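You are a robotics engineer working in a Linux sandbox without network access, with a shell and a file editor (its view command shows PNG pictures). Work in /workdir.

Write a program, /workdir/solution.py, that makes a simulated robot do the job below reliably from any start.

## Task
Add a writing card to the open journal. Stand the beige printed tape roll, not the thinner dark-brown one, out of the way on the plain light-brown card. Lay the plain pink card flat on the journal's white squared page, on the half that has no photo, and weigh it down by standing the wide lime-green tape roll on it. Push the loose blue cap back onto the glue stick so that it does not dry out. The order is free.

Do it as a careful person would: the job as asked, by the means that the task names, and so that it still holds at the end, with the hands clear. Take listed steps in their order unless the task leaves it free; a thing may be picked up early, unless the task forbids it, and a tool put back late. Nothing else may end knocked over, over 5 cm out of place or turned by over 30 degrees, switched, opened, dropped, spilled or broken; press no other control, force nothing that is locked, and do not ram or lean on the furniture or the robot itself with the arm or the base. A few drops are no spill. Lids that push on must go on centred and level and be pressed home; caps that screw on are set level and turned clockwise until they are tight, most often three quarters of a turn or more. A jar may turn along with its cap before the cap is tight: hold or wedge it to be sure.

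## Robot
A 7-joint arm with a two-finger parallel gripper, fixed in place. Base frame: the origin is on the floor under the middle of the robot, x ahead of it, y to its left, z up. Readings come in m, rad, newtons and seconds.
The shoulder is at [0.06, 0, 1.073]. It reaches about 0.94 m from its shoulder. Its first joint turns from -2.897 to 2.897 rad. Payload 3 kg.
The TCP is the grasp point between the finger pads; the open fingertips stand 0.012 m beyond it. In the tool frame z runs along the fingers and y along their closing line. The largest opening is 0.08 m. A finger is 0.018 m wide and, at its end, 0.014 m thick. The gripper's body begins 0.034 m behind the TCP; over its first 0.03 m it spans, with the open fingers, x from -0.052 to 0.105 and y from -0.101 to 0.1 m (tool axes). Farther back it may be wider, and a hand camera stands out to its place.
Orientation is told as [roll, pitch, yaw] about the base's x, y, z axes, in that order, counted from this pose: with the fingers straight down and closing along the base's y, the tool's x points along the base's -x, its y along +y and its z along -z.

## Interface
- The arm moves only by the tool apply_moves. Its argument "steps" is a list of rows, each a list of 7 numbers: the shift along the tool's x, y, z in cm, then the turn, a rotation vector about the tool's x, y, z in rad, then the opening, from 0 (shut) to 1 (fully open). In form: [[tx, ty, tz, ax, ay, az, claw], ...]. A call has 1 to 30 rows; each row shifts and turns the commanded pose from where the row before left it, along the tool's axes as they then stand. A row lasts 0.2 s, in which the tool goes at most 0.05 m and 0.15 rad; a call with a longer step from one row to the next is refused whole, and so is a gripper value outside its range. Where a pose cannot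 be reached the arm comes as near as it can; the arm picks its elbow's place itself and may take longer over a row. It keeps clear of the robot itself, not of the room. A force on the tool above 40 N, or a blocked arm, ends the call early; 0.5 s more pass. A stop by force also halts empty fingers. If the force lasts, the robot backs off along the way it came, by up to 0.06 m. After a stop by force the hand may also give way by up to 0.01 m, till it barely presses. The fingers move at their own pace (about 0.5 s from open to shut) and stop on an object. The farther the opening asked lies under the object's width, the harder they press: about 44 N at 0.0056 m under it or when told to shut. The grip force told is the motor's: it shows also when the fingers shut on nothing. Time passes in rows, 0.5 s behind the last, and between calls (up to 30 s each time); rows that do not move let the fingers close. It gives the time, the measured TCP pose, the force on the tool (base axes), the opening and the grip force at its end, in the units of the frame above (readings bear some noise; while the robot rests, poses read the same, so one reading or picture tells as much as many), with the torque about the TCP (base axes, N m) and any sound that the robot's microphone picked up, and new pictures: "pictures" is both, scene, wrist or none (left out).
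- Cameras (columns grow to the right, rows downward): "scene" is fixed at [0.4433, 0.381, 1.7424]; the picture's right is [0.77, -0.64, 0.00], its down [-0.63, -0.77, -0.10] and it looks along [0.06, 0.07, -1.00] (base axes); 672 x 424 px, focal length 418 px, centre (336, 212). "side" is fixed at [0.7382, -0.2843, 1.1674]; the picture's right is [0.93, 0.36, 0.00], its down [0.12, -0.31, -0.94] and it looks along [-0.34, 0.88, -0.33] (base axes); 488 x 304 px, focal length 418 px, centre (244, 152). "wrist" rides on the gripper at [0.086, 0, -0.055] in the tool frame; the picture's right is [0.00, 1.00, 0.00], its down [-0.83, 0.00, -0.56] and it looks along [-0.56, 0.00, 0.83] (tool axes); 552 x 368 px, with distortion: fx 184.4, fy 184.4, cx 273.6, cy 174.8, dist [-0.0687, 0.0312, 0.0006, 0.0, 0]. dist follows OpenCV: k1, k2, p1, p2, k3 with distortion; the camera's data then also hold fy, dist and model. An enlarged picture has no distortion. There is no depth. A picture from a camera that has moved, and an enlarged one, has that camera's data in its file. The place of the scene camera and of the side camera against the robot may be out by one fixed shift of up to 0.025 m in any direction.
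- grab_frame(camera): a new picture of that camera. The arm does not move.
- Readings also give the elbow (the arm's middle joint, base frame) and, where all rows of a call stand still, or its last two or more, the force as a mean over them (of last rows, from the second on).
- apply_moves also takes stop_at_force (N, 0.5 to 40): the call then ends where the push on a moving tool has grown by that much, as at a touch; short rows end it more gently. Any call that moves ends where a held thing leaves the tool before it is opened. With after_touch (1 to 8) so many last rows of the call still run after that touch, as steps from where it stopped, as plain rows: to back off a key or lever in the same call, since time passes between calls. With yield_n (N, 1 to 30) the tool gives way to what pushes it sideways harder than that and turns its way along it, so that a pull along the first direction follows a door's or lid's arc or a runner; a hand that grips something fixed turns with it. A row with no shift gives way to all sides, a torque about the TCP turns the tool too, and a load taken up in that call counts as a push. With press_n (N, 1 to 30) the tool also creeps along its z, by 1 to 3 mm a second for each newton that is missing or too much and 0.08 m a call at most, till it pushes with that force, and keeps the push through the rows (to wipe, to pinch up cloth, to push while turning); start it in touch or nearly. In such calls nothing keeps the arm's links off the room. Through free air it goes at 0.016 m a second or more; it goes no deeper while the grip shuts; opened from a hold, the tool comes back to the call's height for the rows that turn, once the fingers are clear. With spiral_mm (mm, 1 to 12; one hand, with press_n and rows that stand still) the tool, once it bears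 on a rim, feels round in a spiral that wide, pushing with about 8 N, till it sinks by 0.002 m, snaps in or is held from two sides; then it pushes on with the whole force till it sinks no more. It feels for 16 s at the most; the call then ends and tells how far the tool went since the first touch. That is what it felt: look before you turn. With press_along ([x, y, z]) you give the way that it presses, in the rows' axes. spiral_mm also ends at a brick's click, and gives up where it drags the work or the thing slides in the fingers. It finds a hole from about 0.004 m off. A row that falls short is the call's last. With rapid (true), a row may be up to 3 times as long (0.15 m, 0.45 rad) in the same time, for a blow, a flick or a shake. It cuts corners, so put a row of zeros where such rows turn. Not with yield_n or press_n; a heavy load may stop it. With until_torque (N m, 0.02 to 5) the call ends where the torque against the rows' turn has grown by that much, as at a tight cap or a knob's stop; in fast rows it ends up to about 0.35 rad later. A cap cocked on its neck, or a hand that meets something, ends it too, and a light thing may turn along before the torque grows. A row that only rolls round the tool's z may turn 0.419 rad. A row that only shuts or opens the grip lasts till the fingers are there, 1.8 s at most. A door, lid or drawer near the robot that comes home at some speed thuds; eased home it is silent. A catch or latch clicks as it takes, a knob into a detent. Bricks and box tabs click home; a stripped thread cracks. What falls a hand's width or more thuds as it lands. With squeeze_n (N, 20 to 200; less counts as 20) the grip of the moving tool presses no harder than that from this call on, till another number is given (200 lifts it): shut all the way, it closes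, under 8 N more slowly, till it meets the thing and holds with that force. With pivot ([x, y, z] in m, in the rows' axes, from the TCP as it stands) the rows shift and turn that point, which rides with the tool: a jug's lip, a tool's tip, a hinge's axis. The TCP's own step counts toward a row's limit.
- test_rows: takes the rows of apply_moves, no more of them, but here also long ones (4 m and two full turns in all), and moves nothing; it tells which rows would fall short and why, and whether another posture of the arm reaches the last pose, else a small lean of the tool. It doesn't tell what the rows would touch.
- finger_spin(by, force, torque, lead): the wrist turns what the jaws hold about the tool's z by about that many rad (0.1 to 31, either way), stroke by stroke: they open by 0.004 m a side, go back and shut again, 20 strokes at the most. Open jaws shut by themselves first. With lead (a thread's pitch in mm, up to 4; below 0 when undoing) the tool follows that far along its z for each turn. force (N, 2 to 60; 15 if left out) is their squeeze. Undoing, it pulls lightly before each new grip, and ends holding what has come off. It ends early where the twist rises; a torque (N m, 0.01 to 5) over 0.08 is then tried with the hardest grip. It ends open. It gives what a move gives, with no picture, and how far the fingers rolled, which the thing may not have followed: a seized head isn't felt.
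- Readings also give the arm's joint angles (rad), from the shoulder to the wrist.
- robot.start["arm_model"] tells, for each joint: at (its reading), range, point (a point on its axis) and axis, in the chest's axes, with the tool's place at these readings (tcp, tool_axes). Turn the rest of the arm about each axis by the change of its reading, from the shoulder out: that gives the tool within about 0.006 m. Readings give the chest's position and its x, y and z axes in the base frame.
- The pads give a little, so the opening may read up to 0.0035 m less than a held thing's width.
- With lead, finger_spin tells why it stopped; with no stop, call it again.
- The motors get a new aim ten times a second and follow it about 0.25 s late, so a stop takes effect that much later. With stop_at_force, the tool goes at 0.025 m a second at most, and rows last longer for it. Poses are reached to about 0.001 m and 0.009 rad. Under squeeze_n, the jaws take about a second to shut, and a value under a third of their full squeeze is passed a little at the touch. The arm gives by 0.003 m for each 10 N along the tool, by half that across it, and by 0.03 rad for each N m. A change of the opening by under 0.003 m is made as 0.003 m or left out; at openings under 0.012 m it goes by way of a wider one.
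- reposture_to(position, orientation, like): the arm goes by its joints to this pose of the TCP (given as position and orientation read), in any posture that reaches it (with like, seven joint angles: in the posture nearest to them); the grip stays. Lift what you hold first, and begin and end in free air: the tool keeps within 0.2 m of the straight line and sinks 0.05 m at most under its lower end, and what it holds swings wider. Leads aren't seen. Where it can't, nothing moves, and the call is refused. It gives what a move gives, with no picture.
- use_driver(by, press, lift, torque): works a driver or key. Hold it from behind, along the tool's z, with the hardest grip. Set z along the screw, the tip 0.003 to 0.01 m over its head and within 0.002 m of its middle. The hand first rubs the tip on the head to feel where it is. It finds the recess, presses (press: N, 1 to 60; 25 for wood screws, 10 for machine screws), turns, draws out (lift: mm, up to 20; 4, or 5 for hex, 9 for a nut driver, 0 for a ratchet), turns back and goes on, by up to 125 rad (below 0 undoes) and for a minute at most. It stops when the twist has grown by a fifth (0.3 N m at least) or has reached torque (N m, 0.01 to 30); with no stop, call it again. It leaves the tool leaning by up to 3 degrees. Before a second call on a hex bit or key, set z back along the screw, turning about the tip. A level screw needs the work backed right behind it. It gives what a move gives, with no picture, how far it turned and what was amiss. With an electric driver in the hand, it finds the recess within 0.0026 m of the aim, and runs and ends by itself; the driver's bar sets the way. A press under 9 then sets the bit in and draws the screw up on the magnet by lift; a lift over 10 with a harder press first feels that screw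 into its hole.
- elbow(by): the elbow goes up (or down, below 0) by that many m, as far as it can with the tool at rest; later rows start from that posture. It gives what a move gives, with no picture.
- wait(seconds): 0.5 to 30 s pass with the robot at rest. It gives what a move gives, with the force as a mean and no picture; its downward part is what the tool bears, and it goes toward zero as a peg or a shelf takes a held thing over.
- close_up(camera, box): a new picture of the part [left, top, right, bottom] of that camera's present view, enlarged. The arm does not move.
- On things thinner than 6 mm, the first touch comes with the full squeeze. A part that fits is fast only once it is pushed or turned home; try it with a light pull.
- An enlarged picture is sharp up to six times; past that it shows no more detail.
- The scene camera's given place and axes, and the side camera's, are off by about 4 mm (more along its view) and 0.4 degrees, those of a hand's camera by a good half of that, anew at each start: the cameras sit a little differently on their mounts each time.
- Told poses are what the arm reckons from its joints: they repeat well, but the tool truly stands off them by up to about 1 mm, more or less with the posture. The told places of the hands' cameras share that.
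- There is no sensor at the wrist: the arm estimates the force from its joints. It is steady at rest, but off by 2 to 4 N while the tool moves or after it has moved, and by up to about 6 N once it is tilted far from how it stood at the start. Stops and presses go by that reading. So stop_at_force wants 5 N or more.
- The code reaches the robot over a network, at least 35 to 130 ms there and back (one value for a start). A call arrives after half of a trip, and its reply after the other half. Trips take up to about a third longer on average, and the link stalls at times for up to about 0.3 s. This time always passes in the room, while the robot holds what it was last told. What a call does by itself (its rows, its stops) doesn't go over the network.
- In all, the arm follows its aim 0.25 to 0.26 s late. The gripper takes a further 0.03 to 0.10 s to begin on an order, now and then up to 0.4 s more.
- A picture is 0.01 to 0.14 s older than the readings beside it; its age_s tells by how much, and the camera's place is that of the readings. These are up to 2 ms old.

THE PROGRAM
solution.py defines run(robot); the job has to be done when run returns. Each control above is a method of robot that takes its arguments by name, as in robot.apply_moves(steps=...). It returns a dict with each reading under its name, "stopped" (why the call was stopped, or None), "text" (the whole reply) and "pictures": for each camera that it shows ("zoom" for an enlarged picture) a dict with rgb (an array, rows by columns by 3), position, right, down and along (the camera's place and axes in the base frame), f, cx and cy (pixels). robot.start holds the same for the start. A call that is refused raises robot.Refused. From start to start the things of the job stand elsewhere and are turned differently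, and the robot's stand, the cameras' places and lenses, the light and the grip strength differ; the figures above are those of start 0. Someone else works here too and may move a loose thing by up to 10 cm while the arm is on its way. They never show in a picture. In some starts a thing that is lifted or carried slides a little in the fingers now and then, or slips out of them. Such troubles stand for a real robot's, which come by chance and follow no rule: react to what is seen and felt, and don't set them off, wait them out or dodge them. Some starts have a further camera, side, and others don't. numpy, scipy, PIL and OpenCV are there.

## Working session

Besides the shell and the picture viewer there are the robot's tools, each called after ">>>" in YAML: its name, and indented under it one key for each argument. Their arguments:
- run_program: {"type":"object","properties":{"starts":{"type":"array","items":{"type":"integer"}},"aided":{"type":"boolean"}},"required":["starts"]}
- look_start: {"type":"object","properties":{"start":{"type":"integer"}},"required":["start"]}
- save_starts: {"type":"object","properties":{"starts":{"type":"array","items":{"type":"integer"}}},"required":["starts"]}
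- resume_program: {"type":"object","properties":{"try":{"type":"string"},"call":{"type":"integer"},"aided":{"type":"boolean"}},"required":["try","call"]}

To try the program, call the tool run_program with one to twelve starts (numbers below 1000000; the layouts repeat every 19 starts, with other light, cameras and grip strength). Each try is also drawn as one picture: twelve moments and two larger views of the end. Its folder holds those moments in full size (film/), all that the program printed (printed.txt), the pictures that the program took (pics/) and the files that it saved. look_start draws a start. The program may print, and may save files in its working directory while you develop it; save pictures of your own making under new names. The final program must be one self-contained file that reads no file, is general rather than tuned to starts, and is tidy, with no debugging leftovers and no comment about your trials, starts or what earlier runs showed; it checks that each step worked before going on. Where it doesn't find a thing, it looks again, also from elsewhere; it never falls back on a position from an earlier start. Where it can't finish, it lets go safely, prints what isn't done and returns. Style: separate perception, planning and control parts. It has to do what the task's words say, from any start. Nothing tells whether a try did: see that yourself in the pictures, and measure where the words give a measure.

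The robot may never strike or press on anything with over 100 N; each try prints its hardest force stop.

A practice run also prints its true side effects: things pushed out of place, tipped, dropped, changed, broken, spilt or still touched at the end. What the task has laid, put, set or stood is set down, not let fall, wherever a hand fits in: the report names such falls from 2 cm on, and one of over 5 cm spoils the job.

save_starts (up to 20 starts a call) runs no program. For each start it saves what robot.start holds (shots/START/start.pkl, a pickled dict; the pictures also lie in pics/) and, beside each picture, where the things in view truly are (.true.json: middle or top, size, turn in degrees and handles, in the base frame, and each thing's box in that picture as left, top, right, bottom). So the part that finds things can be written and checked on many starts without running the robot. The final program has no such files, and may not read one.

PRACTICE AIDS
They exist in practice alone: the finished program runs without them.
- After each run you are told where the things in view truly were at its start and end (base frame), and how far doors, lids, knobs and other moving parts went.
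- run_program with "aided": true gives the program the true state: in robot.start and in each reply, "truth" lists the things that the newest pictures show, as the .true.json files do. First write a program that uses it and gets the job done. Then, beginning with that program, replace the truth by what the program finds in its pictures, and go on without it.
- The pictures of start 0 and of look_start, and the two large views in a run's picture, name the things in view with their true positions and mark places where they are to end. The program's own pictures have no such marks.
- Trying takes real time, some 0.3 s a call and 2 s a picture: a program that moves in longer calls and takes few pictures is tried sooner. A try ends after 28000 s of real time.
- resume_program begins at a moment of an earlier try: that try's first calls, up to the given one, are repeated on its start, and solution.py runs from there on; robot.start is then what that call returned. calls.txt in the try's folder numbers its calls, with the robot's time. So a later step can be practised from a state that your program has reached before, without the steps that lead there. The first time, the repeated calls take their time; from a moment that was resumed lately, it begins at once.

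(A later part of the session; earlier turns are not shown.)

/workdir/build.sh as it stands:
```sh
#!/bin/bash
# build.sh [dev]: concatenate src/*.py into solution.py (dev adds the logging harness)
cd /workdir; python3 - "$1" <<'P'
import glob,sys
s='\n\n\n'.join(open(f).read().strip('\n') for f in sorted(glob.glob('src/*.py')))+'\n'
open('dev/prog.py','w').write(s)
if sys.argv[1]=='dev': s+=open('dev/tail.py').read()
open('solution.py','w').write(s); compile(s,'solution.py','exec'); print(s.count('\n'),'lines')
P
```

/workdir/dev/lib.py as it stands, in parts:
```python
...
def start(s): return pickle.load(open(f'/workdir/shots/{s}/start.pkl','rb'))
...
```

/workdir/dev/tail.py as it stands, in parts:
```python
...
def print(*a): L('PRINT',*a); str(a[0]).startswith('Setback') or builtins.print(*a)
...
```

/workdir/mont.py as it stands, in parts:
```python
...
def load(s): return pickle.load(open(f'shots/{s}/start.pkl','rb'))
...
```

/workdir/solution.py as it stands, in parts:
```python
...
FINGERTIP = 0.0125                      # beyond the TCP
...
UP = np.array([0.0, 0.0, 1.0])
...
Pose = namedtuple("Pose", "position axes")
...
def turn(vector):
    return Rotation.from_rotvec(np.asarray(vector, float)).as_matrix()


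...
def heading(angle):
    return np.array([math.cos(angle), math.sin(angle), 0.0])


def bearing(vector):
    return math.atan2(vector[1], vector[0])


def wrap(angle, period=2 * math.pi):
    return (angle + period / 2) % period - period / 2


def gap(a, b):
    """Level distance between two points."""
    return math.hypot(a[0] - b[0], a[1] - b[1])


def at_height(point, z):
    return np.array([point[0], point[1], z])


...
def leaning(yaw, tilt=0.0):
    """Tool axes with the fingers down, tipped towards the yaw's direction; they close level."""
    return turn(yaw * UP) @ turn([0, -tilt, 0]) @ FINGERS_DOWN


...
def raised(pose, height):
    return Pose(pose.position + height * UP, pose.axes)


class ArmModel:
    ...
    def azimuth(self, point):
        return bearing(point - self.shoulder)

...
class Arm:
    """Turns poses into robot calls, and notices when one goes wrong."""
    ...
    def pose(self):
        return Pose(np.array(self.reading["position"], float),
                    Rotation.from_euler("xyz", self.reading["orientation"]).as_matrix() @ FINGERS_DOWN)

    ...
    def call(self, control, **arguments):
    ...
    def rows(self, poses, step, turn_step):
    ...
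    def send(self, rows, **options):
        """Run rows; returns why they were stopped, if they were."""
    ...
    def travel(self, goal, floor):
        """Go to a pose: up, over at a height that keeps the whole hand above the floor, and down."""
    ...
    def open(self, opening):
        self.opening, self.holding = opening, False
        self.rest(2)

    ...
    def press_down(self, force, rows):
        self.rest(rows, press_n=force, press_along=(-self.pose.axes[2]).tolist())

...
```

```bash
cd /workdir; cat > dev/x1.py <<'EOF'

import re
def run(robot):
    arm=Arm(robot); m=arm.model; PK='pink journalling card'
    def tr():
        r=arm.call('grab_frame',camera='wrist'); t=[x for x in r['truth'] if x['name']==PK][0]; return np.array(t['centre']),math.radians(t['yaw'])+math.pi/2
    def go(p): arm.send(arm.rows([p],0.04,0.13))
    t=[x for x in robot.start['truth'] if x['name']==PK][0]; c=np.array(t['centre']); arm.opening=0.06
    arm.travel(Pose(c+0.06*UP,leaning(m.azimuth(c))),0.86); rng=np.random.default_rng(0); res={}
    log=open('log.txt','w'); c0=None; n=0
    MODES={'A':(0,0,12,.003),'C':(0.15,0,12,.003),'G':(0,0.35,12,.003),'D':(0,0,6,.003),'S':(0,0,12,.001),'H':(0,0,0,.003)}
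    for k in range(16):
        for mode,(tilt,off,F,step) in MODES.items():
            for _ in range(4):
                if n%2==0 or _: c,y=tr()
                else: c=at_height(arm.pose.position,0.75)
                yaw=wrap(y+math.pi/2-m.azimuth(c),math.pi)+m.azimuth(c)
                if gap(c,arm.pose.position)<0.006: break
                go(Pose(c+0.03*UP,leaning(yaw)))
            n+=1
            if c0 is None: c0=c
            P=Pose(c+FINGERTIP*UP,leaning(yaw+off,tilt)); go(raised(P,0.005)); s0=arm.send(arm.rows([raised(P,-0.005)],0.001,0.05),stop_at_force=6)
            if F: arm.press_down(F,3)
            d=heading(rng.uniform(0,6.3)) if gap(c,c0)<0.015 else heading(bearing(c0-c)+rng.uniform(-.5,.5))
            ax=arm.pose.axes; rows=[[*(100*step*d@ax).tolist(),0,0,0,0.75] for s in range(6 if step>.002 else 12)]
            if F: st=arm.send(rows,press_n=F,press_along=(-ax[2]).tolist())
            else:
                for r in rows[:3]: r[2]+=0.1
                st=arm.send(rows)
            res.setdefault(mode,[]).append(int(re.search(r'at (\d+) N',st).group(1)) if st else 0)
            log.write(f"{mode} {s0 and 'limit' in s0} {st and st[:70]} {(d@ax).round(2)} {arm.pose.position} {arm.reading['contact_force']}\n"); log.flush()
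            go(raised(arm.pose,0.02))
    for k,v in res.items(): print(k,v)
EOF
./build.sh; cat dev/x1.py >> solution.py
```

```text
1424 lines
```

>>> run_program:
  starts: [9,3]
  aided: true

```text
start 9: the program ran to its end; ended at 661 s after 520 calls; force stops 19, the hardest at 191 N; side effects: none; picture: runs/018_start9/film.png
truly, at the start (base frame, m): vintage label tape roll middle [0.598, 0.552, 0.767], turned 152.0 degrees; kraft journalling card middle [0.228, 0.457, 0.75], turned -107.0 degrees; pink journalling card middle [0.327, 0.315, 0.75], turned 86.0 degrees; squared page lower half top [0.58, 0.55, 0.754], turned -43.0 degrees; wide lime tape roll middle [0.417, 0.758, 0.766], turned 112.0 degrees; glue stick middle [0.637, -0.063, 0.79], turned -111.0 degrees; glue cap middle [0.566, 0.269, 0.764], turned -45.0 degrees
truly, at the end (base frame, m): vintage label tape roll middle [0.598, 0.552, 0.767], turned 152.0 degrees; kraft journalling card middle [0.228, 0.457, 0.75], turned -107.0 degrees; pink journalling card middle [0.336, 0.309, 0.75], turned 87.0 degrees; squared page lower half top [0.58, 0.55, 0.754], turned -43.0 degrees; wide lime tape roll middle [0.417, 0.758, 0.766], turned 112.0 degrees; glue stick middle [0.637, -0.063, 0.79], turned -111.0 degrees; glue cap middle [0.566, 0.269, 0.764], turned -45.0 degrees; bead page marker middle [0.575, 0.474, 0.755], turned to 0.4 degrees (shut -100.0, open 100.0); bead page marker middle [0.587, 0.464, 0.755], turned to 0.4 degrees (shut -100.0, open 100.0); pen cap middle [0.254, 0.664, 0.756], turned -43.0 degrees; small kraft tape roll middle [0.731, 0.344, 0.756], turned -123.0 degrees; squared page middle [0.62, 0.59, 0.754], turned to 180.0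 degrees (shut 0.0, open 180.0); journal front cover middle [0.619, 0.591, 0.752], turned to 180.0 degrees (shut 0.0, open 180.0); checked page middle [0.69, 0.524, 0.757], turned to -0.0 degrees (shut 0.0, open 180.0); tea-stained page middle [0.692, 0.522, 0.756], turned to -0.0 degrees (shut 0.0, open 180.0); blue page middle [0.693, 0.521, 0.755], turned to -0.0 degrees (shut 0.0, open 180.0)
truly, parts that move: bead page marker turns from -100 (shut) to 100 (open) degrees: 0.4 at the start, 0.4 to 0.4 on the way, 0.4 at the end; bead page marker turns from -100 (shut) to 100 (open) degrees: 0.4 at the start, 0.4 to 0.4 on the way, 0.4 at the end; squared page turns from 0 (shut) to 180 (open) degrees: 180 at the start, 180 to 180 on the way, 180 at the end; journal front cover turns from 0 (shut) to 180 (open) degrees: 180 at the start, 180 to 180 on the way, 180 at the end; checked page turns from 0 (shut) to 180 (open) degrees: -0 at the start, -0 to -0 on the way, -0 at the end; tea-stained page turns from 0 (shut) to 180 (open) degrees: -0 at the start, -0 to -0 on the way, -0 at the end; blue page turns from 0 (shut) to 180 (open) degrees: -0 at the start, -0 to -0 on the way, -0 at the end
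A [0, 98, 0, 67, 0, 0, 0, 0, 0, 0, 0, 0, 0, 0, 0, 85]
C [191, 0, 0, 0, 0, 0, 0, 0, 0, 0, 0, 0, 0, 0, 0, 0]
G [0, 87, 117, 0, 0, 112, 0, 0, 154, 0, 0, 40, 0, 0, 0, 0]
D [0, 76, 0, 60, 0, 93, 0, 0, 0, 0, 0, 0, 0, 0, 60, 75]
S [0, 0, 0, 0, 0, 0, 0, 0, 73, 0, 99, 0, 0, 0, 0, 0]
H [0, 0, 0, 43, 0, 0, 0, 0, 0, 0, 0, 0, 0, 0, 0, 0]

start 3: the program ran to its end; ended at 663 s after 526 calls; force stops 18, the hardest at 139 N; side effects: none; picture: runs/018_start3/film.png
truly, at the start (base frame, m): vintage label tape roll middle [0.631, 0.505, 0.767], turned -54.0 degrees; kraft journalling card middle [0.302, 0.394, 0.75], turned 59.0 degrees; pink journalling card middle [0.405, 0.268, 0.75], turned 140.0 degrees; squared page lower half top [0.651, 0.48, 0.754], turned -43.0 degrees; wide lime tape roll middle [0.488, 0.687, 0.766], turned 112.0 degrees; glue stick middle [0.774, -0.098, 0.79], turned 30.0 degrees; pen cap middle [0.324, 0.594, 0.756], turned -43.0 degrees; black journal pen middle [0.285, 0.63, 0.755], turned -43.0 degrees; meadow sticker photo middle [0.313, 0.699, 0.751], turned -45.0 degrees; floral washi strip middle [0.369, 0.751, 0.751], turned -44.0 degrees; beach sticker photo middle [0.254, 0.759, 0.751], turned -45.0 degrees; sticker liner board middle [0.329, 0.774, 0.751], turned -45.0 degrees; star washi strip middle [0.395, 0.776, 0.751], turned -46.0 degrees; navy paper sleeve middle [0.599, 0.678, 0.752], turned -36.0 degrees; squared page middle [0.69, 0.519, 0.754], turned to 180.0 degrees (shut 0.0, open 180.0); journal front cover middle [0.689, 0.52, 0.752], turned to 180.0 degrees (shut 0.0, open 180.0)
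truly, at the end (base frame, m): vintage label tape roll middle [0.631, 0.505, 0.767], turned -54.0 degrees; kraft journalling card middle [0.302, 0.394, 0.75], turned 59.0 degrees; pink journalling card middle [0.428, 0.27, 0.75], turned 139.0 degrees; squared page lower half top [0.651, 0.48, 0.754], turned -43.0 degrees; wide lime tape roll middle [0.488, 0.687, 0.766], turned 112.0 degrees; glue stick middle [0.774, -0.098, 0.79], turned 30.0 degrees; glue cap middle [0.636, 0.198, 0.764], turned -45.0 degrees; bead page marker middle [0.645, 0.404, 0.755], turned to 0.4 degrees (shut -100.0, open 100.0); bead page marker middle [0.658, 0.393, 0.755], turned to 0.4 degrees (shut -100.0, open 100.0); pen cap middle [0.324, 0.594, 0.756], turned -43.0 degrees; squared page middle [0.69, 0.519, 0.754], turned to 180.0 degrees (shut 0.0, open 180.0); journal front cover middle [0.689, 0.52, 0.752], turned to 180.0 degrees (shut 0.0, open 180.0); small kraft tape roll middle [0.802, 0.274, 0.756], turned -123.0 degrees; checked page middle [0.761, 0.453, 0.757], turned to -0.0 degrees (shut 0.0, open 180.0); tea-stained page middle [0.763, 0.451, 0.756], turned to -0.0 degrees (shut 0.0, open 180.0); blue page middle [0.764, 0.45, 0.755], turned to -0.0 degrees (shut 0.0, open 180.0)
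truly, parts that move: squared page turns from 0 (shut) to 180 (open) degrees: 180 at the start, 180 to 180 on the way, 180 at the end; journal front cover turns from 0 (shut) to 180 (open) degrees: 180 at the start, 180 to 180 on the way, 180 at the end; checked page turns from 0 (shut) to 180 (open) degrees: -0 at the start, -0 to -0 on the way, -0 at the end; tea-stained page turns from 0 (shut) to 180 (open) degrees: -0 at the start, -0 to -0 on the way, -0 at the end; blue page turns from 0 (shut) to 180 (open) degrees: -0 at the start, -0 to -0 on the way, -0 at the end; bead page marker turns from -100 (shut) to 100 (open) degrees: 0.4 at the start, 0.4 to 0.4 on the way, 0.4 at the end; bead page marker turns from -100 (shut) to 100 (open) degrees: 0.4 at the start, 0.4 to 0.4 on the way, 0.4 at the end
A [0, 139, 0, 0, 40, 0, 0, 0, 0, 0, 0, 0, 0, 0, 0, 0]
C [0, 0, 0, 0, 0, 0, 0, 0, 0, 0, 0, 0, 0, 0, 0, 0]
G [0, 0, 0, 112, 130, 0, 0, 40, 0, 46, 0, 0, 0, 0, 0, 0]
D [0, 0, 0, 0, 88, 0, 0, 55, 0, 0, 0, 0, 0, 56, 0, 55]
S [0, 105, 0, 85, 103, 0, 0, 0, 0, 0, 0, 0, 0, 0, 0, 89]
H [0, 0, 0, 0, 0, 0, 0, 0, 0, 0, 0, 0, 0, 0, 0, 0]
```

```bash
cd /workdir; cat runs/018_start9/log.txt | sed 's/stopped in //; s/the force on the tool passed its limit//' | head -50; grep -c True runs/018_start*/log.txt; grep "^H\|^C" runs/018_start3/log.txt | cut -c1-150; grep stopped runs/018_start3/log.txt | sed 's/stopped in //; s/the force on the tool passed its limit//'
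```

```text
A False None [0.81 0.59 0.  ] [0.3178 0.3037 0.7625] [3.0, 4.3, 12.5]
C False row 2:  at 191 N (the [-0.67 -0.73  0.1 ] [0.3157 0.3007 0.7662] [-0.9, -1.6, 2.9]
G False None [-0.15 -0.99 -0.  ] [0.3317 0.3103 0.7623] [-4.2, -3.0, 13.4]
D False None [-0.19 -0.98  0.  ] [0.3499 0.3122 0.7627] [-2.7, -0.5, 5.7]
S False None [ 0.2   0.98 -0.  ] [0.3324 0.3117 0.7625] [6.2, 0.2, 12.0]
H False None [ 0.43 -0.9   0.  ] [0.3442 0.303  0.7625] [-4.0, 2.0, 8.2]
A False row 3:  at 98 N (the  [-0.37  0.93  0.  ] [0.3426 0.305  0.7637] [0.3, 0.2, 0.5]
C False None [-0.22  0.97  0.03] [0.3293 0.3112 0.7636] [6.3, -2.3, 11.9]
G False row 2:  at 87 N (the  [0.03 1.   0.  ] [0.3299 0.3105 0.763 ] [0.0, 0.5, 0.7]
D False row 2:  at 76 N (the  [ 0.3  -0.95 -0.  ] [0.3303 0.3099 0.7632] [-0.9, 0.3, 0.7]
S False None [ 0.87 -0.49  0.  ] [0.3365 0.3015 0.7622] [-2.5, 5.0, 11.5]
H False None [-1.    0.08 -0.  ] [0.3373 0.3162 0.7626] [-0.4, -4.5, 8.6]
A False None [ 0.71 -0.7   0.  ] [0.3476 0.3067 0.7624] [-3.8, 5.9, 13.0]
C False None [-0.76  0.64  0.11] [0.3395 0.3183 0.7635] [4.6, -4.0, 10.3]
G False row 3:  at 117 N (the [0.93 0.37 0.  ] [0.338 0.318 0.763] [-0.6, 0.1, 3.2]
D False None [-0.93 -0.37  0.  ] [0.3464 0.3345 0.7626] [-2.2, -2.2, 6.5]
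S False None [ 0.95  0.3  -0.  ] [0.3417 0.3254 0.7624] [2.1, 5.7, 12.3]
H False None [0.36 0.93 0.  ] [0.3239 0.3175 0.7624] [4.3, 0.6, 6.9]
A False row 2:  at 67 N (the  [-0.92  0.39  0.  ] [0.325  0.3223 0.7631] [0.6, 0.3, 0.1]
C False None [-0.38  0.92  0.05] [0.3116 0.3307 0.7636] [6.5, -4.6, 11.2]
G False None [ 1.   -0.05 -0.  ] [0.3187 0.316  0.7624] [-1.4, 5.4, 11.1]
D False row 2:  at 60 N (the  [-0.77 -0.64  0.  ] [0.319  0.3136 0.7628] [0.3, 0.8, -0.2]
S False None [ 0.92  0.39 -0.  ] [0.313  0.3093 0.7622] [1.9, 4.9, 11.9]
H False row 4:  at 43 N (the  [-0.65 -0.76  0.  ] [0.3161 0.3103 0.7628] [0.3, 0.1, -0.2]
A False None [-0.57 -0.82  0.  ] [0.3282 0.3177 0.7623] [-4.2, -2.5, 11.1]
C False None [-0.59  0.8   0.09] [0.3183 0.3298 0.7636] [4.1, -4.4, 12.1]
G False None [ 0.66 -0.75  0.  ] [0.3328 0.3235 0.7624] [-4.0, 1.8, 11.2]
D False None [ 0.02 -1.   -0.  ] [0.3509 0.3202 0.7625] [-2.1, 1.5, 5.0]
S False None [ 0.54  0.84 -0.  ] [0.3424 0.3184 0.7625] [4.8, 2.9, 11.4]
H False None [0.86 0.52 0.  ] [0.3301 0.3031 0.7625] [1.4, 2.2, 6.2]
A False None [ 0.95  0.3  -0.  ] [0.3269 0.2912 0.7625] [2.2, 6.5, 14.1]
C False None [-0.99 -0.09  0.14] [0.3294 0.3053 0.7635] [0.0, -4.2, 10.6]
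G False row 2:  at 112 N (the [-0.54 -0.84  0.  ] [0.3327 0.3108 0.7638] [0.6, 0.1, 1.1]
D False row 6:  at 93 N (the  [ 1.    0.09 -0.  ] [0.3295 0.2933 0.7628] [-0.6, 1.0, 1.7]
S False None [-0.98  0.2   0.  ] [0.3288 0.307  0.7624] [0.2, -4.3, 11.0]
H False None [-0.9   0.44  0.  ] [0.3223 0.3237 0.7628] [1.2, -4.2, 8.3]
A False None [-0.01  1.    0.  ] [0.3091 0.323  0.7625] [4.6, -1.1, 10.7]
C False None [-0.12 -0.99  0.02] [0.3233 0.3241 0.7635] [-6.2, -1.1, 12.4]
G False None [ 0.63 -0.78  0.  ] [0.3401 0.3196 0.7625] [-5.3, 2.4, 12.2]
D False None [-0.73  0.68  0.  ] [0.329  0.3316 0.7627] [0.7, -1.7, 4.3]
S False None [0.95 0.32 0.  ] [0.3308 0.3218 0.7624] [1.5, 4.6, 13.1]
H False None [-0.86  0.5  -0.01] [0.322  0.3349 0.7626] [1.7, -3.5, 6.4]
A False None [ 0.95 -0.31 -0.  ] [0.3282 0.3233 0.7623] [-0.6, 5.7, 11.7]
C False None [-0.79  0.6   0.12] [0.3193 0.3347 0.7635] [1.8, -4.6, 11.7]
G False None [1.   0.05 0.  ] [0.3228 0.3238 0.7625] [-1.2, 5.9, 11.9]
D False None [ 0.57 -0.82 -0.  ] [0.3363 0.3104 0.7627] [-2.2, 1.8, 5.0]
S False None [-1.   -0.07  0.  ] [0.3364 0.3262 0.7625] [0.2, -5.6, 10.6]
H False None [0.75 0.66 0.  ] [0.3238 0.315  0.7625] [3.3, 2.1, 8.8]
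A False None [-0.56 -0.83  0.  ] [0.341  0.3245 0.7626] [-4.3, -2.8, 9.5]
C False None [ 0.8   0.59 -0.12] [0.3323 0.3129 0.7637] [3.0, 4.6, 12.1]
runs/018_start3/log.txt:2
runs/018_start9/log.txt:1
C False None [-0.23  0.97  0.04] [0.4067 0.2644 0.7635] [-6.7, -3.4, 13.6]
H False None [-0.99  0.16  0.  ] [0.4336 0.259  0.7626] [-4.2, 3.4, 7.4]
C False None [ 0.75 -0.65 -0.11] [0.4176 0.263  0.7634] [6.0, 0.0, 11.7]
H False None [-0.75  0.66  0.  ] [0.4338 0.2639 0.7626] [-4.5, 0.7, 8.8]
C False None [ 0.89  0.44 -0.13] [0.4108 0.274  0.7633] [2.3, -3.9, 12.0]
H False None [ 0.57 -0.82  0.  ] [0.3973 0.2629 0.7624] [3.6, 0.1, 6.4]
C False None [-0.91 -0.38  0.13] [0.4037 0.2706 0.7635] [-4.0, 7.3, 12.2]
H False None [-0.07 -1.    0.  ] [0.4051 0.2647 0.7625] [-0.2, 4.3, 7.1]
C False None [ 0.99  0.03 -0.14] [0.3966 0.2786 0.7635] [3.5, -3.2, 12.3]
H False None [-0.09 -1.    0.  ] [0.3845 0.2629 0.7624] [1.6, 3.7, 6.3]
C False None [ 0.99 -0.01 -0.15] [0.3925 0.2833 0.7634] [4.2, -3.0, 12.1]
H False None [0.88 0.47 0.  ] [0.3965 0.2798 0.7623] [1.8, -3.8, 6.8]
C False None [-0.77  0.63  0.11] [0.3956 0.2805 0.7633] [-5.9, 0.2, 10.7]
H False None [0.91 0.4  0.  ] [0.4002 0.2902 0.7623] [0.4, -3.6, 6.1]
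C False None [ 0.94  0.31 -0.14] [0.3976 0.29   0.7635] [2.2, -4.8, 12.9]
H False None [ 0.08 -1.   -0.  ] [0.3858 0.2682 0.7623] [1.6, 3.1, 5.2]
C False None [-0.93 -0.33  0.14] [0.4116 0.2486 0.7634] [-4.0, 4.4, 11.5]
H False None [-0.48  0.88 -0.  ] [0.4286 0.2776 0.7625] [-4.8, -0.2, 7.5]
C False None [ 0.08  1.   -0.01] [0.4188 0.287  0.7632] [-4.7, -4.5, 12.3]
H False None [ 0.36 -0.93  0.  ] [0.4042 0.2791 0.7625] [2.5, 1.5, 6.7]
C False None [-0.81 -0.57  0.12] [0.3975 0.2752 0.7636] [-3.5, 7.7, 10.7]
H False None [-0.7  -0.71  0.  ] [0.4084 0.268  0.7624] [-0.1, 3.5, 7.5]
C False None [-0.55 -0.83  0.08] [0.4148 0.2712 0.7633] [0.4, 5.3, 9.8]
H False None [-0.97  0.25 -0.  ] [0.4099 0.2567 0.7625] [-2.0, 2.1, 7.1]
C False None [-0.9   0.42  0.13] [0.4103 0.2631 0.7635] [-6.0, 2.1, 12.8]
H False None [-0.78  0.63 -0.  ] [0.4136 0.2694 0.7621] [-4.9, -0.5, 9.4]
C False None [ 0.84 -0.52 -0.13] [0.4144 0.2691 0.7635] [7.2, -0.5, 11.8]
H False None [-0.8  -0.59  0.  ] [0.4144 0.2469 0.7624] [-4.3, 3.8, 7.1]
C False None [-0.57 -0.82  0.08] [0.4082 0.2507 0.7634] [-0.6, 8.5, 11.5]
H False None [-0.56 -0.83 -0.  ] [0.4116 0.2508 0.7624] [-1.5, 4.1, 6.0]
C False None [-0.85  0.51  0.13] [0.4166 0.2609 0.7632] [-7.4, 0.8, 10.4]
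H False None [-0.9   0.45 -0.  ] [0.431  0.2719 0.7625] [-4.5, 2.6, 7.3]
A False row 3:  at 139 N (the [ 0.84 -0.54  0.  ] [0.4327 0.2621 0.7623] [-4.1, -1.2, 11.4]
S False row 8:  at 105 N (the [ 0.81 -0.59 -0.  ] [0.4152 0.2628 0.7625] [-3.2, -1.4, 10.0]
G False row 2:  at 112 N (the [-0.87  0.5   0.  ] [0.4072 0.2712 0.7629] [-0.2, 0.5, 0.0]
S False row 5:  at 85 N (the  [-0.21 -0.98  0.  ] [0.4145 0.2779 0.7628] [-1.2, 0.1, -0.9]
A False row 3:  at 40 N (the  [ 0.14 -0.99  0.  ] [0.4072 0.2669 0.7626] [-0.3, 1.1, 0.1]
G False row 2:  at 130 N (the [-0.94  0.34  0.  ] [0.3957 0.2772 0.7642] [-1.1, 0.1, 0.8]
D False row 2:  at 88 N (the  [-0.83  0.56 -0.  ] [0.3962 0.2771 0.7629] [-0.6, 1.1, 0.8]
S False row 5:  at 103 N (the [-0.3  -0.95  0.  ] [0.3938 0.2756 0.7627] [0.9, 0.8, 0.3]
G False row 2:  at 40 N (the  [-0.5  -0.87  0.  ] [0.3986 0.2925 0.7626] [0.0, -1.7, 1.1]
D False row 2:  at 55 N (the  [-0.98 -0.2  -0.  ] [0.3996 0.291  0.7627] [0.4, -0.5, -1.1]
G False row 3:  at 46 N (the  [ 0.34 -0.94 -0.  ] [0.4205 0.289  0.7634] [-0.3, 0.0, -0.9]
D False row 2:  at 56 N (the  [0.95 0.32 0.  ] [0.416  0.2503 0.7624] [0.2, 0.6, 0.5]
D False row 3:  at 55 N (the  [-0.99 -0.13  0.  ] [0.4126 0.2741 0.7626] [0.0, 1.1, 0.5]
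S False row 3:  at 89 N (the  [-0.82  0.57  0.  ] [0.4139 0.276  0.7626] [-0.6, 0.4, -0.3]
```

```bash
cd /workdir; python3 - <<'EOF'
import json
t=json.load(open('shots/9/pics/000_scene.true.json')) if __import__('os').path.exists('shots/9/pics/000_scene.true.json') else None
import glob
f=glob.glob('shots/9/**/*scene*.true.json',recursive=True)[0]
t=json.load(open(f))
t=t if isinstance(t,list) else t.get('things',t)
for x in t:
    if 'card' in x['name']: print(x)
EOF
cat > dev/x2.py <<'EOF'

import re,time
def run(robot):
    arm=Arm(robot); m=arm.model; PK='pink journalling card'; t0=time.time()
    def tr():
        r=arm.call('grab_frame',camera='wrist'); t=[x for x in r['truth'] if x['name']==PK][0]; return np.array(t['centre']),math.radians(t['yaw'])+math.pi/2
    def go(*p): return arm.send(arm.rows(p,0.04,0.13))
    t=[x for x in robot.start['truth'] if x['name']==PK][0]; c=np.array(t['centre']); arm.opening=0.06
    arm.travel(Pose(c+0.06*UP,leaning(m.azimuth(c))),0.86); rng=np.random.default_rng(0); res={}; fol={}
    log=open('log.txt','w'); c0=None; Z={}
    MODES={'flat3/3':(0,.003,.003),'flat3/7':(0,.003,.007),'tilt3/3':(0.15,.003,.003),'tilt3/7':(.15,.003,.007),'flat1.5/5':(0,.0015,.005),'flat5/5':(0,.005,.005)}
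    c,y=tr()
    for k in range(5):
        for mode,(tilt,depth,step) in MODES.items():
            for _ in range(4):
                yaw=wrap(y+math.pi/2-m.azimuth(c),math.pi)+m.azimuth(c)
                if gap(c,arm.pose.position)<0.006: break
                go(Pose(c+0.03*UP,leaning(yaw))); c,y=tr()
            if c0 is None: c0=c
            P=Pose(c+FINGERTIP*UP,leaning(yaw,tilt)); go(raised(P,0.005))
            if tilt not in Z:
                arm.send(arm.rows([raised(P,-0.005)],0.001,0.05),stop_at_force=6); Z[tilt]=arm.pose.position[2]; go(raised(P,0.005))
            z=Z[tilt]; ax=P.axes; p=at_height(c,z+0.001); go(Pose(p,ax)); first=p
            for j in range(9):
                d=heading(rng.uniform(0,6.3)) if gap(p,c0)<0.015 else heading(bearing(c0-p)+rng.uniform(-.5,.5))
                dz=[-(depth+.001)/2]*2+[0]*2+[(depth+.001)/2]*2
                rows=[[*(100*(step*d+h*UP)@ax).tolist(),0,0,0,0.75] for h in dz]
                st=arm.send(rows); res.setdefault(mode,[]).append(int(re.search(r'at (\d+) N',st).group(1)) if st else 0)
                if st or j==0:
                    c1,y1=tr()
                    if j==0 and not st: fol.setdefault(mode,[]).append(round(float((c1-c)@d*1000-6000*step),1))
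                    if st: log.write(f"{mode} {st[:70]}\n"); log.flush()
                    go(Pose(at_height(c1,z+0.001),ax))
                p=arm.pose.position
            c,y=tr(); go(raised(arm.pose,0.02))
    for k,v in res.items(): print(k,len(v),[x for x in v if x],fol[k])
    print(Z,time.time()-t0)
EOF
./build.sh; cat dev/x2.py >> solution.py
```

```text
{'name': 'kraft journalling card', 'centre': [0.228, 0.457, 0.75], 'size': [0.076, 0.102, 0.0], 'yaw': -107.0, 'tilt': 0, 'foot_top_z': [0.75, 0.75], 'box': [432, 192, 485, 236]}
{'name': 'pink journalling card', 'centre': [0.327, 0.315, 0.75], 'size': [0.076, 0.102, 0.0], 'yaw': 86.0, 'tilt': 0, 'foot_top_z': [0.75, 0.75], 'box': [360, 182, 411, 229]}
1424 lines
```

>>> run_program:
  starts: [9,3]
  aided: true

```text
start 9: the program ran to its end; ended at 616 s after 559 calls; force stops 39, the hardest at 64 N; side effects: none; picture: runs/019_start9/film.png
truly, at the start (base frame, m): vintage label tape roll middle [0.598, 0.552, 0.767], turned 152.0 degrees; kraft journalling card middle [0.228, 0.457, 0.75], turned -107.0 degrees; pink journalling card middle [0.327, 0.315, 0.75], turned 86.0 degrees; squared page lower half top [0.58, 0.55, 0.754], turned -43.0 degrees; wide lime tape roll middle [0.417, 0.758, 0.766], turned 112.0 degrees; glue stick middle [0.637, -0.063, 0.79], turned -111.0 degrees; glue cap middle [0.566, 0.269, 0.764], turned -45.0 degrees
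truly, at the end (base frame, m): vintage label tape roll middle [0.598, 0.552, 0.767], turned 152.0 degrees; kraft journalling card middle [0.228, 0.457, 0.75], turned -107.0 degrees; pink journalling card middle [0.33, 0.306, 0.75], turned 84.0 degrees; squared page lower half top [0.58, 0.55, 0.754], turned -43.0 degrees; wide lime tape roll middle [0.417, 0.758, 0.766], turned 112.0 degrees; glue stick middle [0.637, -0.063, 0.79], turned -111.0 degrees; glue cap middle [0.566, 0.269, 0.764], turned -45.0 degrees; bead page marker middle [0.575, 0.474, 0.755], turned to 0.4 degrees (shut -100.0, open 100.0); bead page marker middle [0.587, 0.464, 0.755], turned to 0.4 degrees (shut -100.0, open 100.0); pen cap middle [0.254, 0.664, 0.756], turned -43.0 degrees; small kraft tape roll middle [0.731, 0.344, 0.756], turned -123.0 degrees; squared page middle [0.62, 0.59, 0.754], turned to 180.0 degrees (shut 0.0, open 180.0); journal front cover middle [0.619, 0.591, 0.752], turned to 180.0 degrees (shut 0.0, open 180.0); checked page middle [0.69, 0.524, 0.757], turned to -0.0 degrees (shut 0.0, open 180.0); tea-stained page middle [0.692, 0.522, 0.756], turned to -0.0 degrees (shut 0.0, open 180.0); blue page middle [0.693, 0.521, 0.755], turned to -0.0 degrees (shut 0.0, open 180.0)
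truly, parts that move: bead page marker turns from -100 (shut) to 100 (open) degrees: 0.4 at the start, 0.4 to 0.4 on the way, 0.4 at the end; bead page marker turns from -100 (shut) to 100 (open) degrees: 0.4 at the start, 0.4 to 0.4 on the way, 0.4 at the end; squared page turns from 0 (shut) to 180 (open) degrees: 180 at the start, 180 to 180 on the way, 180 at the end; journal front cover turns from 0 (shut) to 180 (open) degrees: 180 at the start, 180 to 180 on the way, 180 at the end; checked page turns from 0 (shut) to 180 (open) degrees: -0 at the start, -0 to -0 on the way, -0 at the end; tea-stained page turns from 0 (shut) to 180 (open) degrees: -0 at the start, -0 to -0 on the way, -0 at the end; blue page turns from 0 (shut) to 180 (open) degrees: -0 at the start, -0 to -0 on the way, -0 at the end
flat3/3 45 [40, 42, 40, 40] [-7.4, -7.2, -8.5, -6.6, -6.6]
flat3/7 45 [40, 40, 40, 40, 40, 43, 41, 40, 40] [-16.0, -19.2, -24.6, -29.0]
tilt3/3 45 [40, 46, 43] [-7.6, -5.6, -5.2, -8.0, -7.7]
tilt3/7 45 [46, 40, 40, 40, 45, 40] [-25.9, -19.0, -22.6, -16.5, -19.8]
flat1.5/5 45 [42, 40, 40, 40, 40] [-20.9, -14.2, -26.0, -20.0]
flat5/5 45 [40, 40, 56, 63, 40, 40, 40, 40, 40, 40, 64, 41] [-8.6, -12.1, -8.9, -11.0]
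{0: np.float64(0.7629), 0.15: np.float64(0.7643)} 409.1608374118805

start 3: the program ran to its end; ended at 607 s after 529 calls; force stops 18, the hardest at 64 N; side effects: none; picture: runs/019_start3/film.png
truly, at the start (base frame, m): vintage label tape roll middle [0.631, 0.505, 0.767], turned -54.0 degrees; kraft journalling card middle [0.302, 0.394, 0.75], turned 59.0 degrees; pink journalling card middle [0.405, 0.268, 0.75], turned 140.0 degrees; squared page lower half top [0.651, 0.48, 0.754], turned -43.0 degrees; wide lime tape roll middle [0.488, 0.687, 0.766], turned 112.0 degrees; glue stick middle [0.774, -0.098, 0.79], turned 30.0 degrees; pen cap middle [0.324, 0.594, 0.756], turned -43.0 degrees; black journal pen middle [0.285, 0.63, 0.755], turned -43.0 degrees; meadow sticker photo middle [0.313, 0.699, 0.751], turned -45.0 degrees; floral washi strip middle [0.369, 0.751, 0.751], turned -44.0 degrees; beach sticker photo middle [0.254, 0.759, 0.751], turned -45.0 degrees; sticker liner board middle [0.329, 0.774, 0.751], turned -45.0 degrees; star washi strip middle [0.395, 0.776, 0.751], turned -46.0 degrees; navy paper sleeve middle [0.599, 0.678, 0.752], turned -36.0 degrees; squared page middle [0.69, 0.519, 0.754], turned to 180.0 degrees (shut 0.0, open 180.0); journal front cover middle [0.689, 0.52, 0.752], turned to 180.0 degrees (shut 0.0, open 180.0)
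truly, at the end (base frame, m): vintage label tape roll middle [0.631, 0.505, 0.767], turned -54.0 degrees; kraft journalling card middle [0.302, 0.394, 0.75], turned 59.0 degrees; pink journalling card middle [0.398, 0.26, 0.75], turned 137.0 degrees; squared page lower half top [0.651, 0.48, 0.754], turned -43.0 degrees; wide lime tape roll middle [0.488, 0.687, 0.766], turned 112.0 degrees; glue stick middle [0.774, -0.098, 0.79], turned 30.0 degrees; glue cap middle [0.636, 0.198, 0.764], turned -45.0 degrees; bead page marker middle [0.645, 0.404, 0.755], turned to 0.4 degrees (shut -100.0, open 100.0); bead page marker middle [0.658, 0.393, 0.755], turned to 0.4 degrees (shut -100.0, open 100.0); pen cap middle [0.324, 0.594, 0.756], turned -43.0 degrees; squared page middle [0.69, 0.519, 0.754], turned to 180.0 degrees (shut 0.0, open 180.0); journal front cover middle [0.689, 0.52, 0.752], turned to 180.0 degrees (shut 0.0, open 180.0); small kraft tape roll middle [0.802, 0.274, 0.756], turned -123.0 degrees; black journal pen middle [0.285, 0.63, 0.755], turned -43.0 degrees; checked page middle [0.761, 0.453, 0.757], turned to -0.0 degrees (shut 0.0, open 180.0); tea-stained page middle [0.763, 0.451, 0.756], turned to -0.0 degrees (shut 0.0, open 180.0)
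truly, parts that move: squared page turns from 0 (shut) to 180 (open) degrees: 180 at the start, 180 to 180 on the way, 180 at the end; journal front cover turns from 0 (shut) to 180 (open) degrees: 180 at the start, 180 to 180 on the way, 180 at the end; checked page turns from 0 (shut) to 180 (open) degrees: -0 at the start, -0 to -0 on the way, -0 at the end; tea-stained page turns from 0 (shut) to 180 (open) degrees: -0 at the start, -0 to -0 on the way, -0 at the end; blue page turns from 0 (shut) to 180 (open) degrees: -0 at the start, -0 to -0 on the way, -0 at the end; bead page marker turns from -100 (shut) to 100 (open) degrees: 0.4 at the start, 0.4 to 0.4 on the way, 0.4 at the end; bead page marker turns from -100 (shut) to 100 (open) degrees: 0.4 at the start, 0.4 to 0.4 on the way, 0.4 at the end
flat3/3 45 [] [-8.8, -7.0, -9.1, -8.0, -8.8]
flat3/7 45 [40, 40, 40] [-17.8, -16.5, -18.2, -22.8, -15.0]
tilt3/3 45 [40, 40] [-5.9, -4.1, -5.8, -6.7, -7.8]
tilt3/7 45 [40, 40] [-20.7, -26.0, -20.4, -18.3, -11.6]
flat1.5/5 45 [40, 40, 40, 40, 40] [-17.0, -12.1, -22.2, -12.0, -21.9]
flat5/5 45 [53, 40, 40, 40, 40, 64] [-7.2, -8.4, -9.4, -7.2]
{0: np.float64(0.7626), 0.15: np.float64(0.7638)} 398.4144518375397
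```

```bash
cd /workdir; cat runs/019_start*/log.txt | sed 's/stopped in //; s/: the force on the tool passed its limit at//; s/(.*//' | sort | uniq -c
```

```text
      1 flat1.5/5 row 2 40 N 
      5 flat1.5/5 row 3 40 N 
      1 flat1.5/5 row 3 42 N 
      2 flat1.5/5 row 4 40 N 
      1 flat1.5/5 row 5 40 N 
      1 flat3/3 row 2 40 N 
      1 flat3/3 row 3 40 N 
      1 flat3/3 row 3 42 N 
      1 flat3/3 row 4 40 N 
      1 flat3/7 row 2 40 N 
      1 flat3/7 row 2 41 N 
      6 flat3/7 row 3 40 N 
      1 flat3/7 row 3 43 N 
      1 flat3/7 row 4 40 N 
      1 flat3/7 row 5 40 N 
      1 flat3/7 row 6 40 N 
      9 flat5/5 row 2 40 N 
      1 flat5/5 row 2 53 N 
      2 flat5/5 row 3 40 N 
      1 flat5/5 row 3 56 N 
      1 flat5/5 row 3 63 N 
      2 flat5/5 row 3 64 N 
      1 flat5/5 row 4 41 N 
      1 flat5/5 row 6 40 N 
      1 tilt3/3 row 2 40 N 
      2 tilt3/3 row 3 40 N 
      1 tilt3/3 row 3 43 N 
      1 tilt3/3 row 3 46 N 
      2 tilt3/7 row 2 40 N 
      3 tilt3/7 row 3 40 N 
      1 tilt3/7 row 3 45 N 
      1 tilt3/7 row 4 40 N 
      1 tilt3/7 row 4 46 N 
```

```bash
cd /workdir
cat > dev/x3.py <<'EOF'

import re,time
def run(robot):
    arm=Arm(robot); m=arm.model; PK='pink journalling card'; t0=time.time()
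    def tr():
        r=arm.call('grab_frame',camera='wrist'); t=[x for x in r['truth'] if x['name']==PK][0]; return np.array(t['centre']),math.radians(t['yaw'])+math.pi/2
    def go(*p): return arm.send(arm.rows(p,0.04,0.13))
    t=[x for x in robot.start['truth'] if x['name']==PK][0]; c=np.array(t['centre']); arm.opening=0.06
    arm.travel(Pose(c+0.06*UP,leaning(m.azimuth(c))),0.86); rng=np.random.default_rng(1); res={}; fol={}
    log=open('log.txt','w'); c0=None
    MODES={'slow':(0,[.0005]*6,.003),'H':(0,[.001]*3,.003),'Hcreep':(0,[.001]*3,.0015),'Htilt':(.15,[.001]*3,.003),'H4':(0,[.001]*4,.003)}
    c,y=tr(); n=0
    for k in range(10):
        for mode,(tilt,dz,step) in MODES.items():
            for _ in range(4):
                yaw=wrap(y+math.pi/2-m.azimuth(c),math.pi)+m.azimuth(c)
                if gap(c,arm.pose.position)<0.02: break
                go(Pose(c+0.03*UP,leaning(yaw))); c,y=tr()
            if c0 is None: c0=c; yaw0=yaw
            P=Pose(c+(FINGERTIP+0.01*tilt)*UP,leaning(yaw,tilt)); go(raised(P,0.003))
            for j in range(5):
                p=arm.pose; s0=arm.send(arm.rows([raised(p,-0.008)],0.001,0.05),stop_at_force=6); p=arm.pose
                d=heading(rng.uniform(0,6.3)) if gap(p.position,c0)<0.015 else heading(bearing(c0-p.position)+rng.uniform(-.5,.5))
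                w=0.035*(1 if wrap(bearing(-p.axes[:,0])-yaw0,math.pi)<0 else -1)
                poses=[]; q=p
                for i in range(11):
                    ramping=i<len(dz)
                    q=Pose(q.position+d*(step if ramping else .003)-(dz[i] if ramping else 0)*UP, q.axes if ramping else turn(w*UP)@q.axes); poses.append(q)
                poses+= [q,raised(q,sum(dz)+0.002)]
                st=arm.send(arm.rows(poses,0.01,0.1)); res.setdefault(mode,[]).append(int(re.search(r'at (\d+) N',st).group(1)) if st else 0)
                if st or j==0:
                    c1,y1=tr()
                    if j==0 and not st: fol.setdefault(mode,[]).append((float((c1-c-(q.position-p.position))@d*1000),math.degrees(wrap(y1-y,math.pi)/w-(11-len(dz)))*abs(w)))
                    if st: log.write(f"{mode} {st[:70]}\n"); log.flush()
                    go(Pose(at_height(c1,P.position[2]+0.002),leaning(wrap(y1+math.pi/2-m.azimuth(c),math.pi)+m.azimuth(c),tilt)))
            c,y=tr(); go(raised(arm.pose,0.01))
    for k,v in res.items(): print(k,len(v),[x for x in v if x],np.mean(fol[k],0).round(1),np.std(fol[k],0).round(1))
    print(time.time()-t0)
EOF
./build.sh; cat dev/x3.py >> solution.py
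```

```text
1424 lines
```

>>> run_program:
  starts: [9,7]
  aided: true

```text
start 9: the program ran to its end; ended at 1342 s after 765 calls; force stops 9, the hardest at 70 N; side effects: none; picture: runs/020_start9/film.png
truly, at the start (base frame, m): vintage label tape roll middle [0.598, 0.552, 0.767], turned 152.0 degrees; kraft journalling card middle [0.228, 0.457, 0.75], turned -107.0 degrees; pink journalling card middle [0.327, 0.315, 0.75], turned 86.0 degrees; squared page lower half top [0.58, 0.55, 0.754], turned -43.0 degrees; wide lime tape roll middle [0.417, 0.758, 0.766], turned 112.0 degrees; glue stick middle [0.637, -0.063, 0.79], turned -111.0 degrees; glue cap middle [0.566, 0.269, 0.764], turned -45.0 degrees
truly, at the end (base frame, m): vintage label tape roll middle [0.598, 0.552, 0.767], turned 152.0 degrees; kraft journalling card middle [0.228, 0.457, 0.75], turned -107.0 degrees; pink journalling card middle [0.314, 0.316, 0.75], turned 77.0 degrees; squared page lower half top [0.58, 0.55, 0.754], turned -43.0 degrees; wide lime tape roll middle [0.417, 0.758, 0.766], turned 112.0 degrees; glue stick middle [0.637, -0.063, 0.79], turned -111.0 degrees; glue cap middle [0.566, 0.269, 0.764], turned -45.0 degrees; bead page marker middle [0.575, 0.474, 0.755], turned to 0.4 degrees (shut -100.0, open 100.0); bead page marker middle [0.587, 0.464, 0.755], turned to 0.4 degrees (shut -100.0, open 100.0); pen cap middle [0.254, 0.664, 0.756], turned -43.0 degrees; black journal pen middle [0.214, 0.701, 0.755], turned -43.0 degrees; journal front cover middle [0.619, 0.591, 0.752], turned to 180.0 degrees (shut 0.0, open 180.0); squared page middle [0.62, 0.59, 0.754], turned to 180.0 degrees (shut 0.0, open 180.0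); small kraft tape roll middle [0.731, 0.344, 0.756], turned -123.0 degrees; checked page middle [0.69, 0.524, 0.757], turned to -0.0 degrees (shut 0.0, open 180.0); tea-stained page middle [0.692, 0.522, 0.756], turned to -0.0 degrees (shut 0.0, open 180.0)
truly, parts that move: bead page marker turns from -100 (shut) to 100 (open) degrees: 0.4 at the start, 0.4 to 0.4 on the way, 0.4 at the end; bead page marker turns from -100 (shut) to 100 (open) degrees: 0.4 at the start, 0.4 to 0.4 on the way, 0.4 at the end; squared page turns from 0 (shut) to 180 (open) degrees: 180 at the start, 180 to 180 on the way, 180 at the end; journal front cover turns from 0 (shut) to 180 (open) degrees: 180 at the start, 180 to 180 on the way, 180 at the end; checked page turns from 0 (shut) to 180 (open) degrees: -0 at the start, -0 to -0 on the way, -0 at the end; tea-stained page turns from 0 (shut) to 180 (open) degrees: -0 at the start, -0 to -0 on the way, -0 at the end; blue page turns from 0 (shut) to 180 (open) degrees: -0 at the start, -0 to -0 on the way, -0 at the end
slow 50 [40, 40, 70] [-5.  -1.5] [1.4 0.7]
H 50 [40] [-3.3 -1.9] [1.4 0.8]
Hcreep 50 [64, 68] [-2.4 -1.8] [1.1 1.2]
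Htilt 50 [] [-2.9 -2.3] [1.1 1.6]
H4 50 [63] [-2.5 -0.8] [0.7 0.6]
1050.271252632141

start 7: the program ran to its end; ended at 1380 s after 769 calls; force stops 18, the hardest at 48 N; side effects: glue stick tipped; glue stick on the floor; glue stick was pushed out of place; glue stick was dropped, not set down; picture: runs/020_start7/film.png
truly, at the start (base frame, m): vintage label tape roll middle [0.667, -0.455, 0.767], turned -166.0 degrees; kraft journalling card middle [0.362, -0.337, 0.75], turned -72.0 degrees; pink journalling card middle [0.342, -0.545, 0.75], turned -39.0 degrees; squared page lower half top [0.649, -0.471, 0.754], turned -88.0 degrees; wide lime tape roll middle [0.681, -0.209, 0.766], turned 67.0 degrees; glue stick middle [0.243, -0.613, 0.79], turned -158.0 degrees; black journal pen middle [0.497, -0.106, 0.755], turned -88.0 degrees; beach sticker photo middle [0.566, 0.007, 0.751], turned -90.0 degrees; meadow sticker photo middle [0.566, -0.077, 0.751], turned -90.0 degrees; pen cap middle [0.499, -0.16, 0.756], turned -88.0 degrees; sticker liner board middle [0.63, -0.035, 0.751], turned -90.0 degrees; vintage washi strip middle [0.642, 0.01, 0.751], turned -88.0 degrees; floral washi strip middle [0.642, -0.08, 0.751], turned -89.0 degrees; navy washi strip middle [0.678, 0.01, 0.751], turned -90.0 degrees; cream journalling card middle [0.64, 0.115, 0.75], turned -86.0 degrees; star washi strip middle [0.678, -0.08, 0.751], turned -91.0 degrees
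truly, at the end (base frame, m): vintage label tape roll middle [0.667, -0.455, 0.767], turned -166.0 degrees; kraft journalling card middle [0.362, -0.337, 0.75], turned -72.0 degrees; pink journalling card middle [0.331, -0.548, 0.75], turned -40.0 degrees; squared page lower half top [0.649, -0.471, 0.754], turned -88.0 degrees; wide lime tape roll middle [0.681, -0.209, 0.766], turned 67.0 degrees; glue stick middle [-0.215, -0.57, 0.013], turned 74.0 degrees; glue cap middle [0.44, -0.66, 0.764], turned -90.0 degrees; bead page marker middle [0.592, -0.521, 0.755], turned to 0.4 degrees (shut -100.0, open 100.0); small kraft tape roll middle [0.61, -0.723, 0.756], turned -168.0 degrees; double-sided tape roll middle [0.538, -0.838, 0.754], turned 177.0 degrees; black tape roll middle [0.669, -0.717, 0.756], turned 145.0 degrees; checked page middle [0.708, -0.568, 0.757], turned to -0.0 degrees (shut 0.0, open 180.0); tea-stained page middle [0.708, -0.57, 0.756], turned to -0.0 degrees (shut 0.0, open 180.0); blue page middle [0.708, -0.572, 0.755], turned to -0.0 degrees (shut 0.0, open 180.0); journal middle [0.708, -0.574, 0.752], turned -88.0 degrees; playground photo middle [0.611, -0.808, 0.751], its own corners [[0.549, -0.781, 0.751], [0.563, -0.856, 0.751], [0.673, -0.835, 0.751], [0.659, -0.76, 0.751]], 100% lying open
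truly, parts that move: bead page marker turns from -100 (shut) to 100 (open) degrees: 0.4 at the start, 0.4 to 0.4 on the way, 0.4 at the end; bead page marker turns from -100 (shut) to 100 (open) degrees: 0.4 at the start, 0.4 to 0.4 on the way, 0.4 at the end; checked page turns from 0 (shut) to 180 (open) degrees: -0 at the start, -0 to -0 on the way, -0 at the end; tea-stained page turns from 0 (shut) to 180 (open) degrees: -0 at the start, -0 to -0 on the way, -0 at the end; blue page turns from 0 (shut) to 180 (open) degrees: -0 at the start, -0 to -0 on the way, -0 at the end; bead page marker turns from -100 (shut) to 100 (open) degrees: 0.4 at the start, 0.4 to 0.4 on the way, 0.4 at the end; squared page turns from 0 (shut) to 180 (open) degrees: 180 at the start, 180 to 180 on the way, 180 at the end; journal front cover turns from 0 (shut) to 180 (open) degrees: 180 at the start, 180 to 180 on the way, 180 at the end
slow 50 [45, 40, 40, 40] [-6.  -2.4] [1.8 1.1]
H 50 [40, 40, 48, 40] [-5.2 -4.4] [1.4 1. ]
Hcreep 50 [40, 40, 40] [-3.5 -3.5] [0.6 0.9]
Htilt 50 [40] [-4.3 -4.5] [1.  1.1]
H4 50 [40, 40, 45, 43] [-3.6 -2.2] [0.8 1.2]
1071.7435200214386
```

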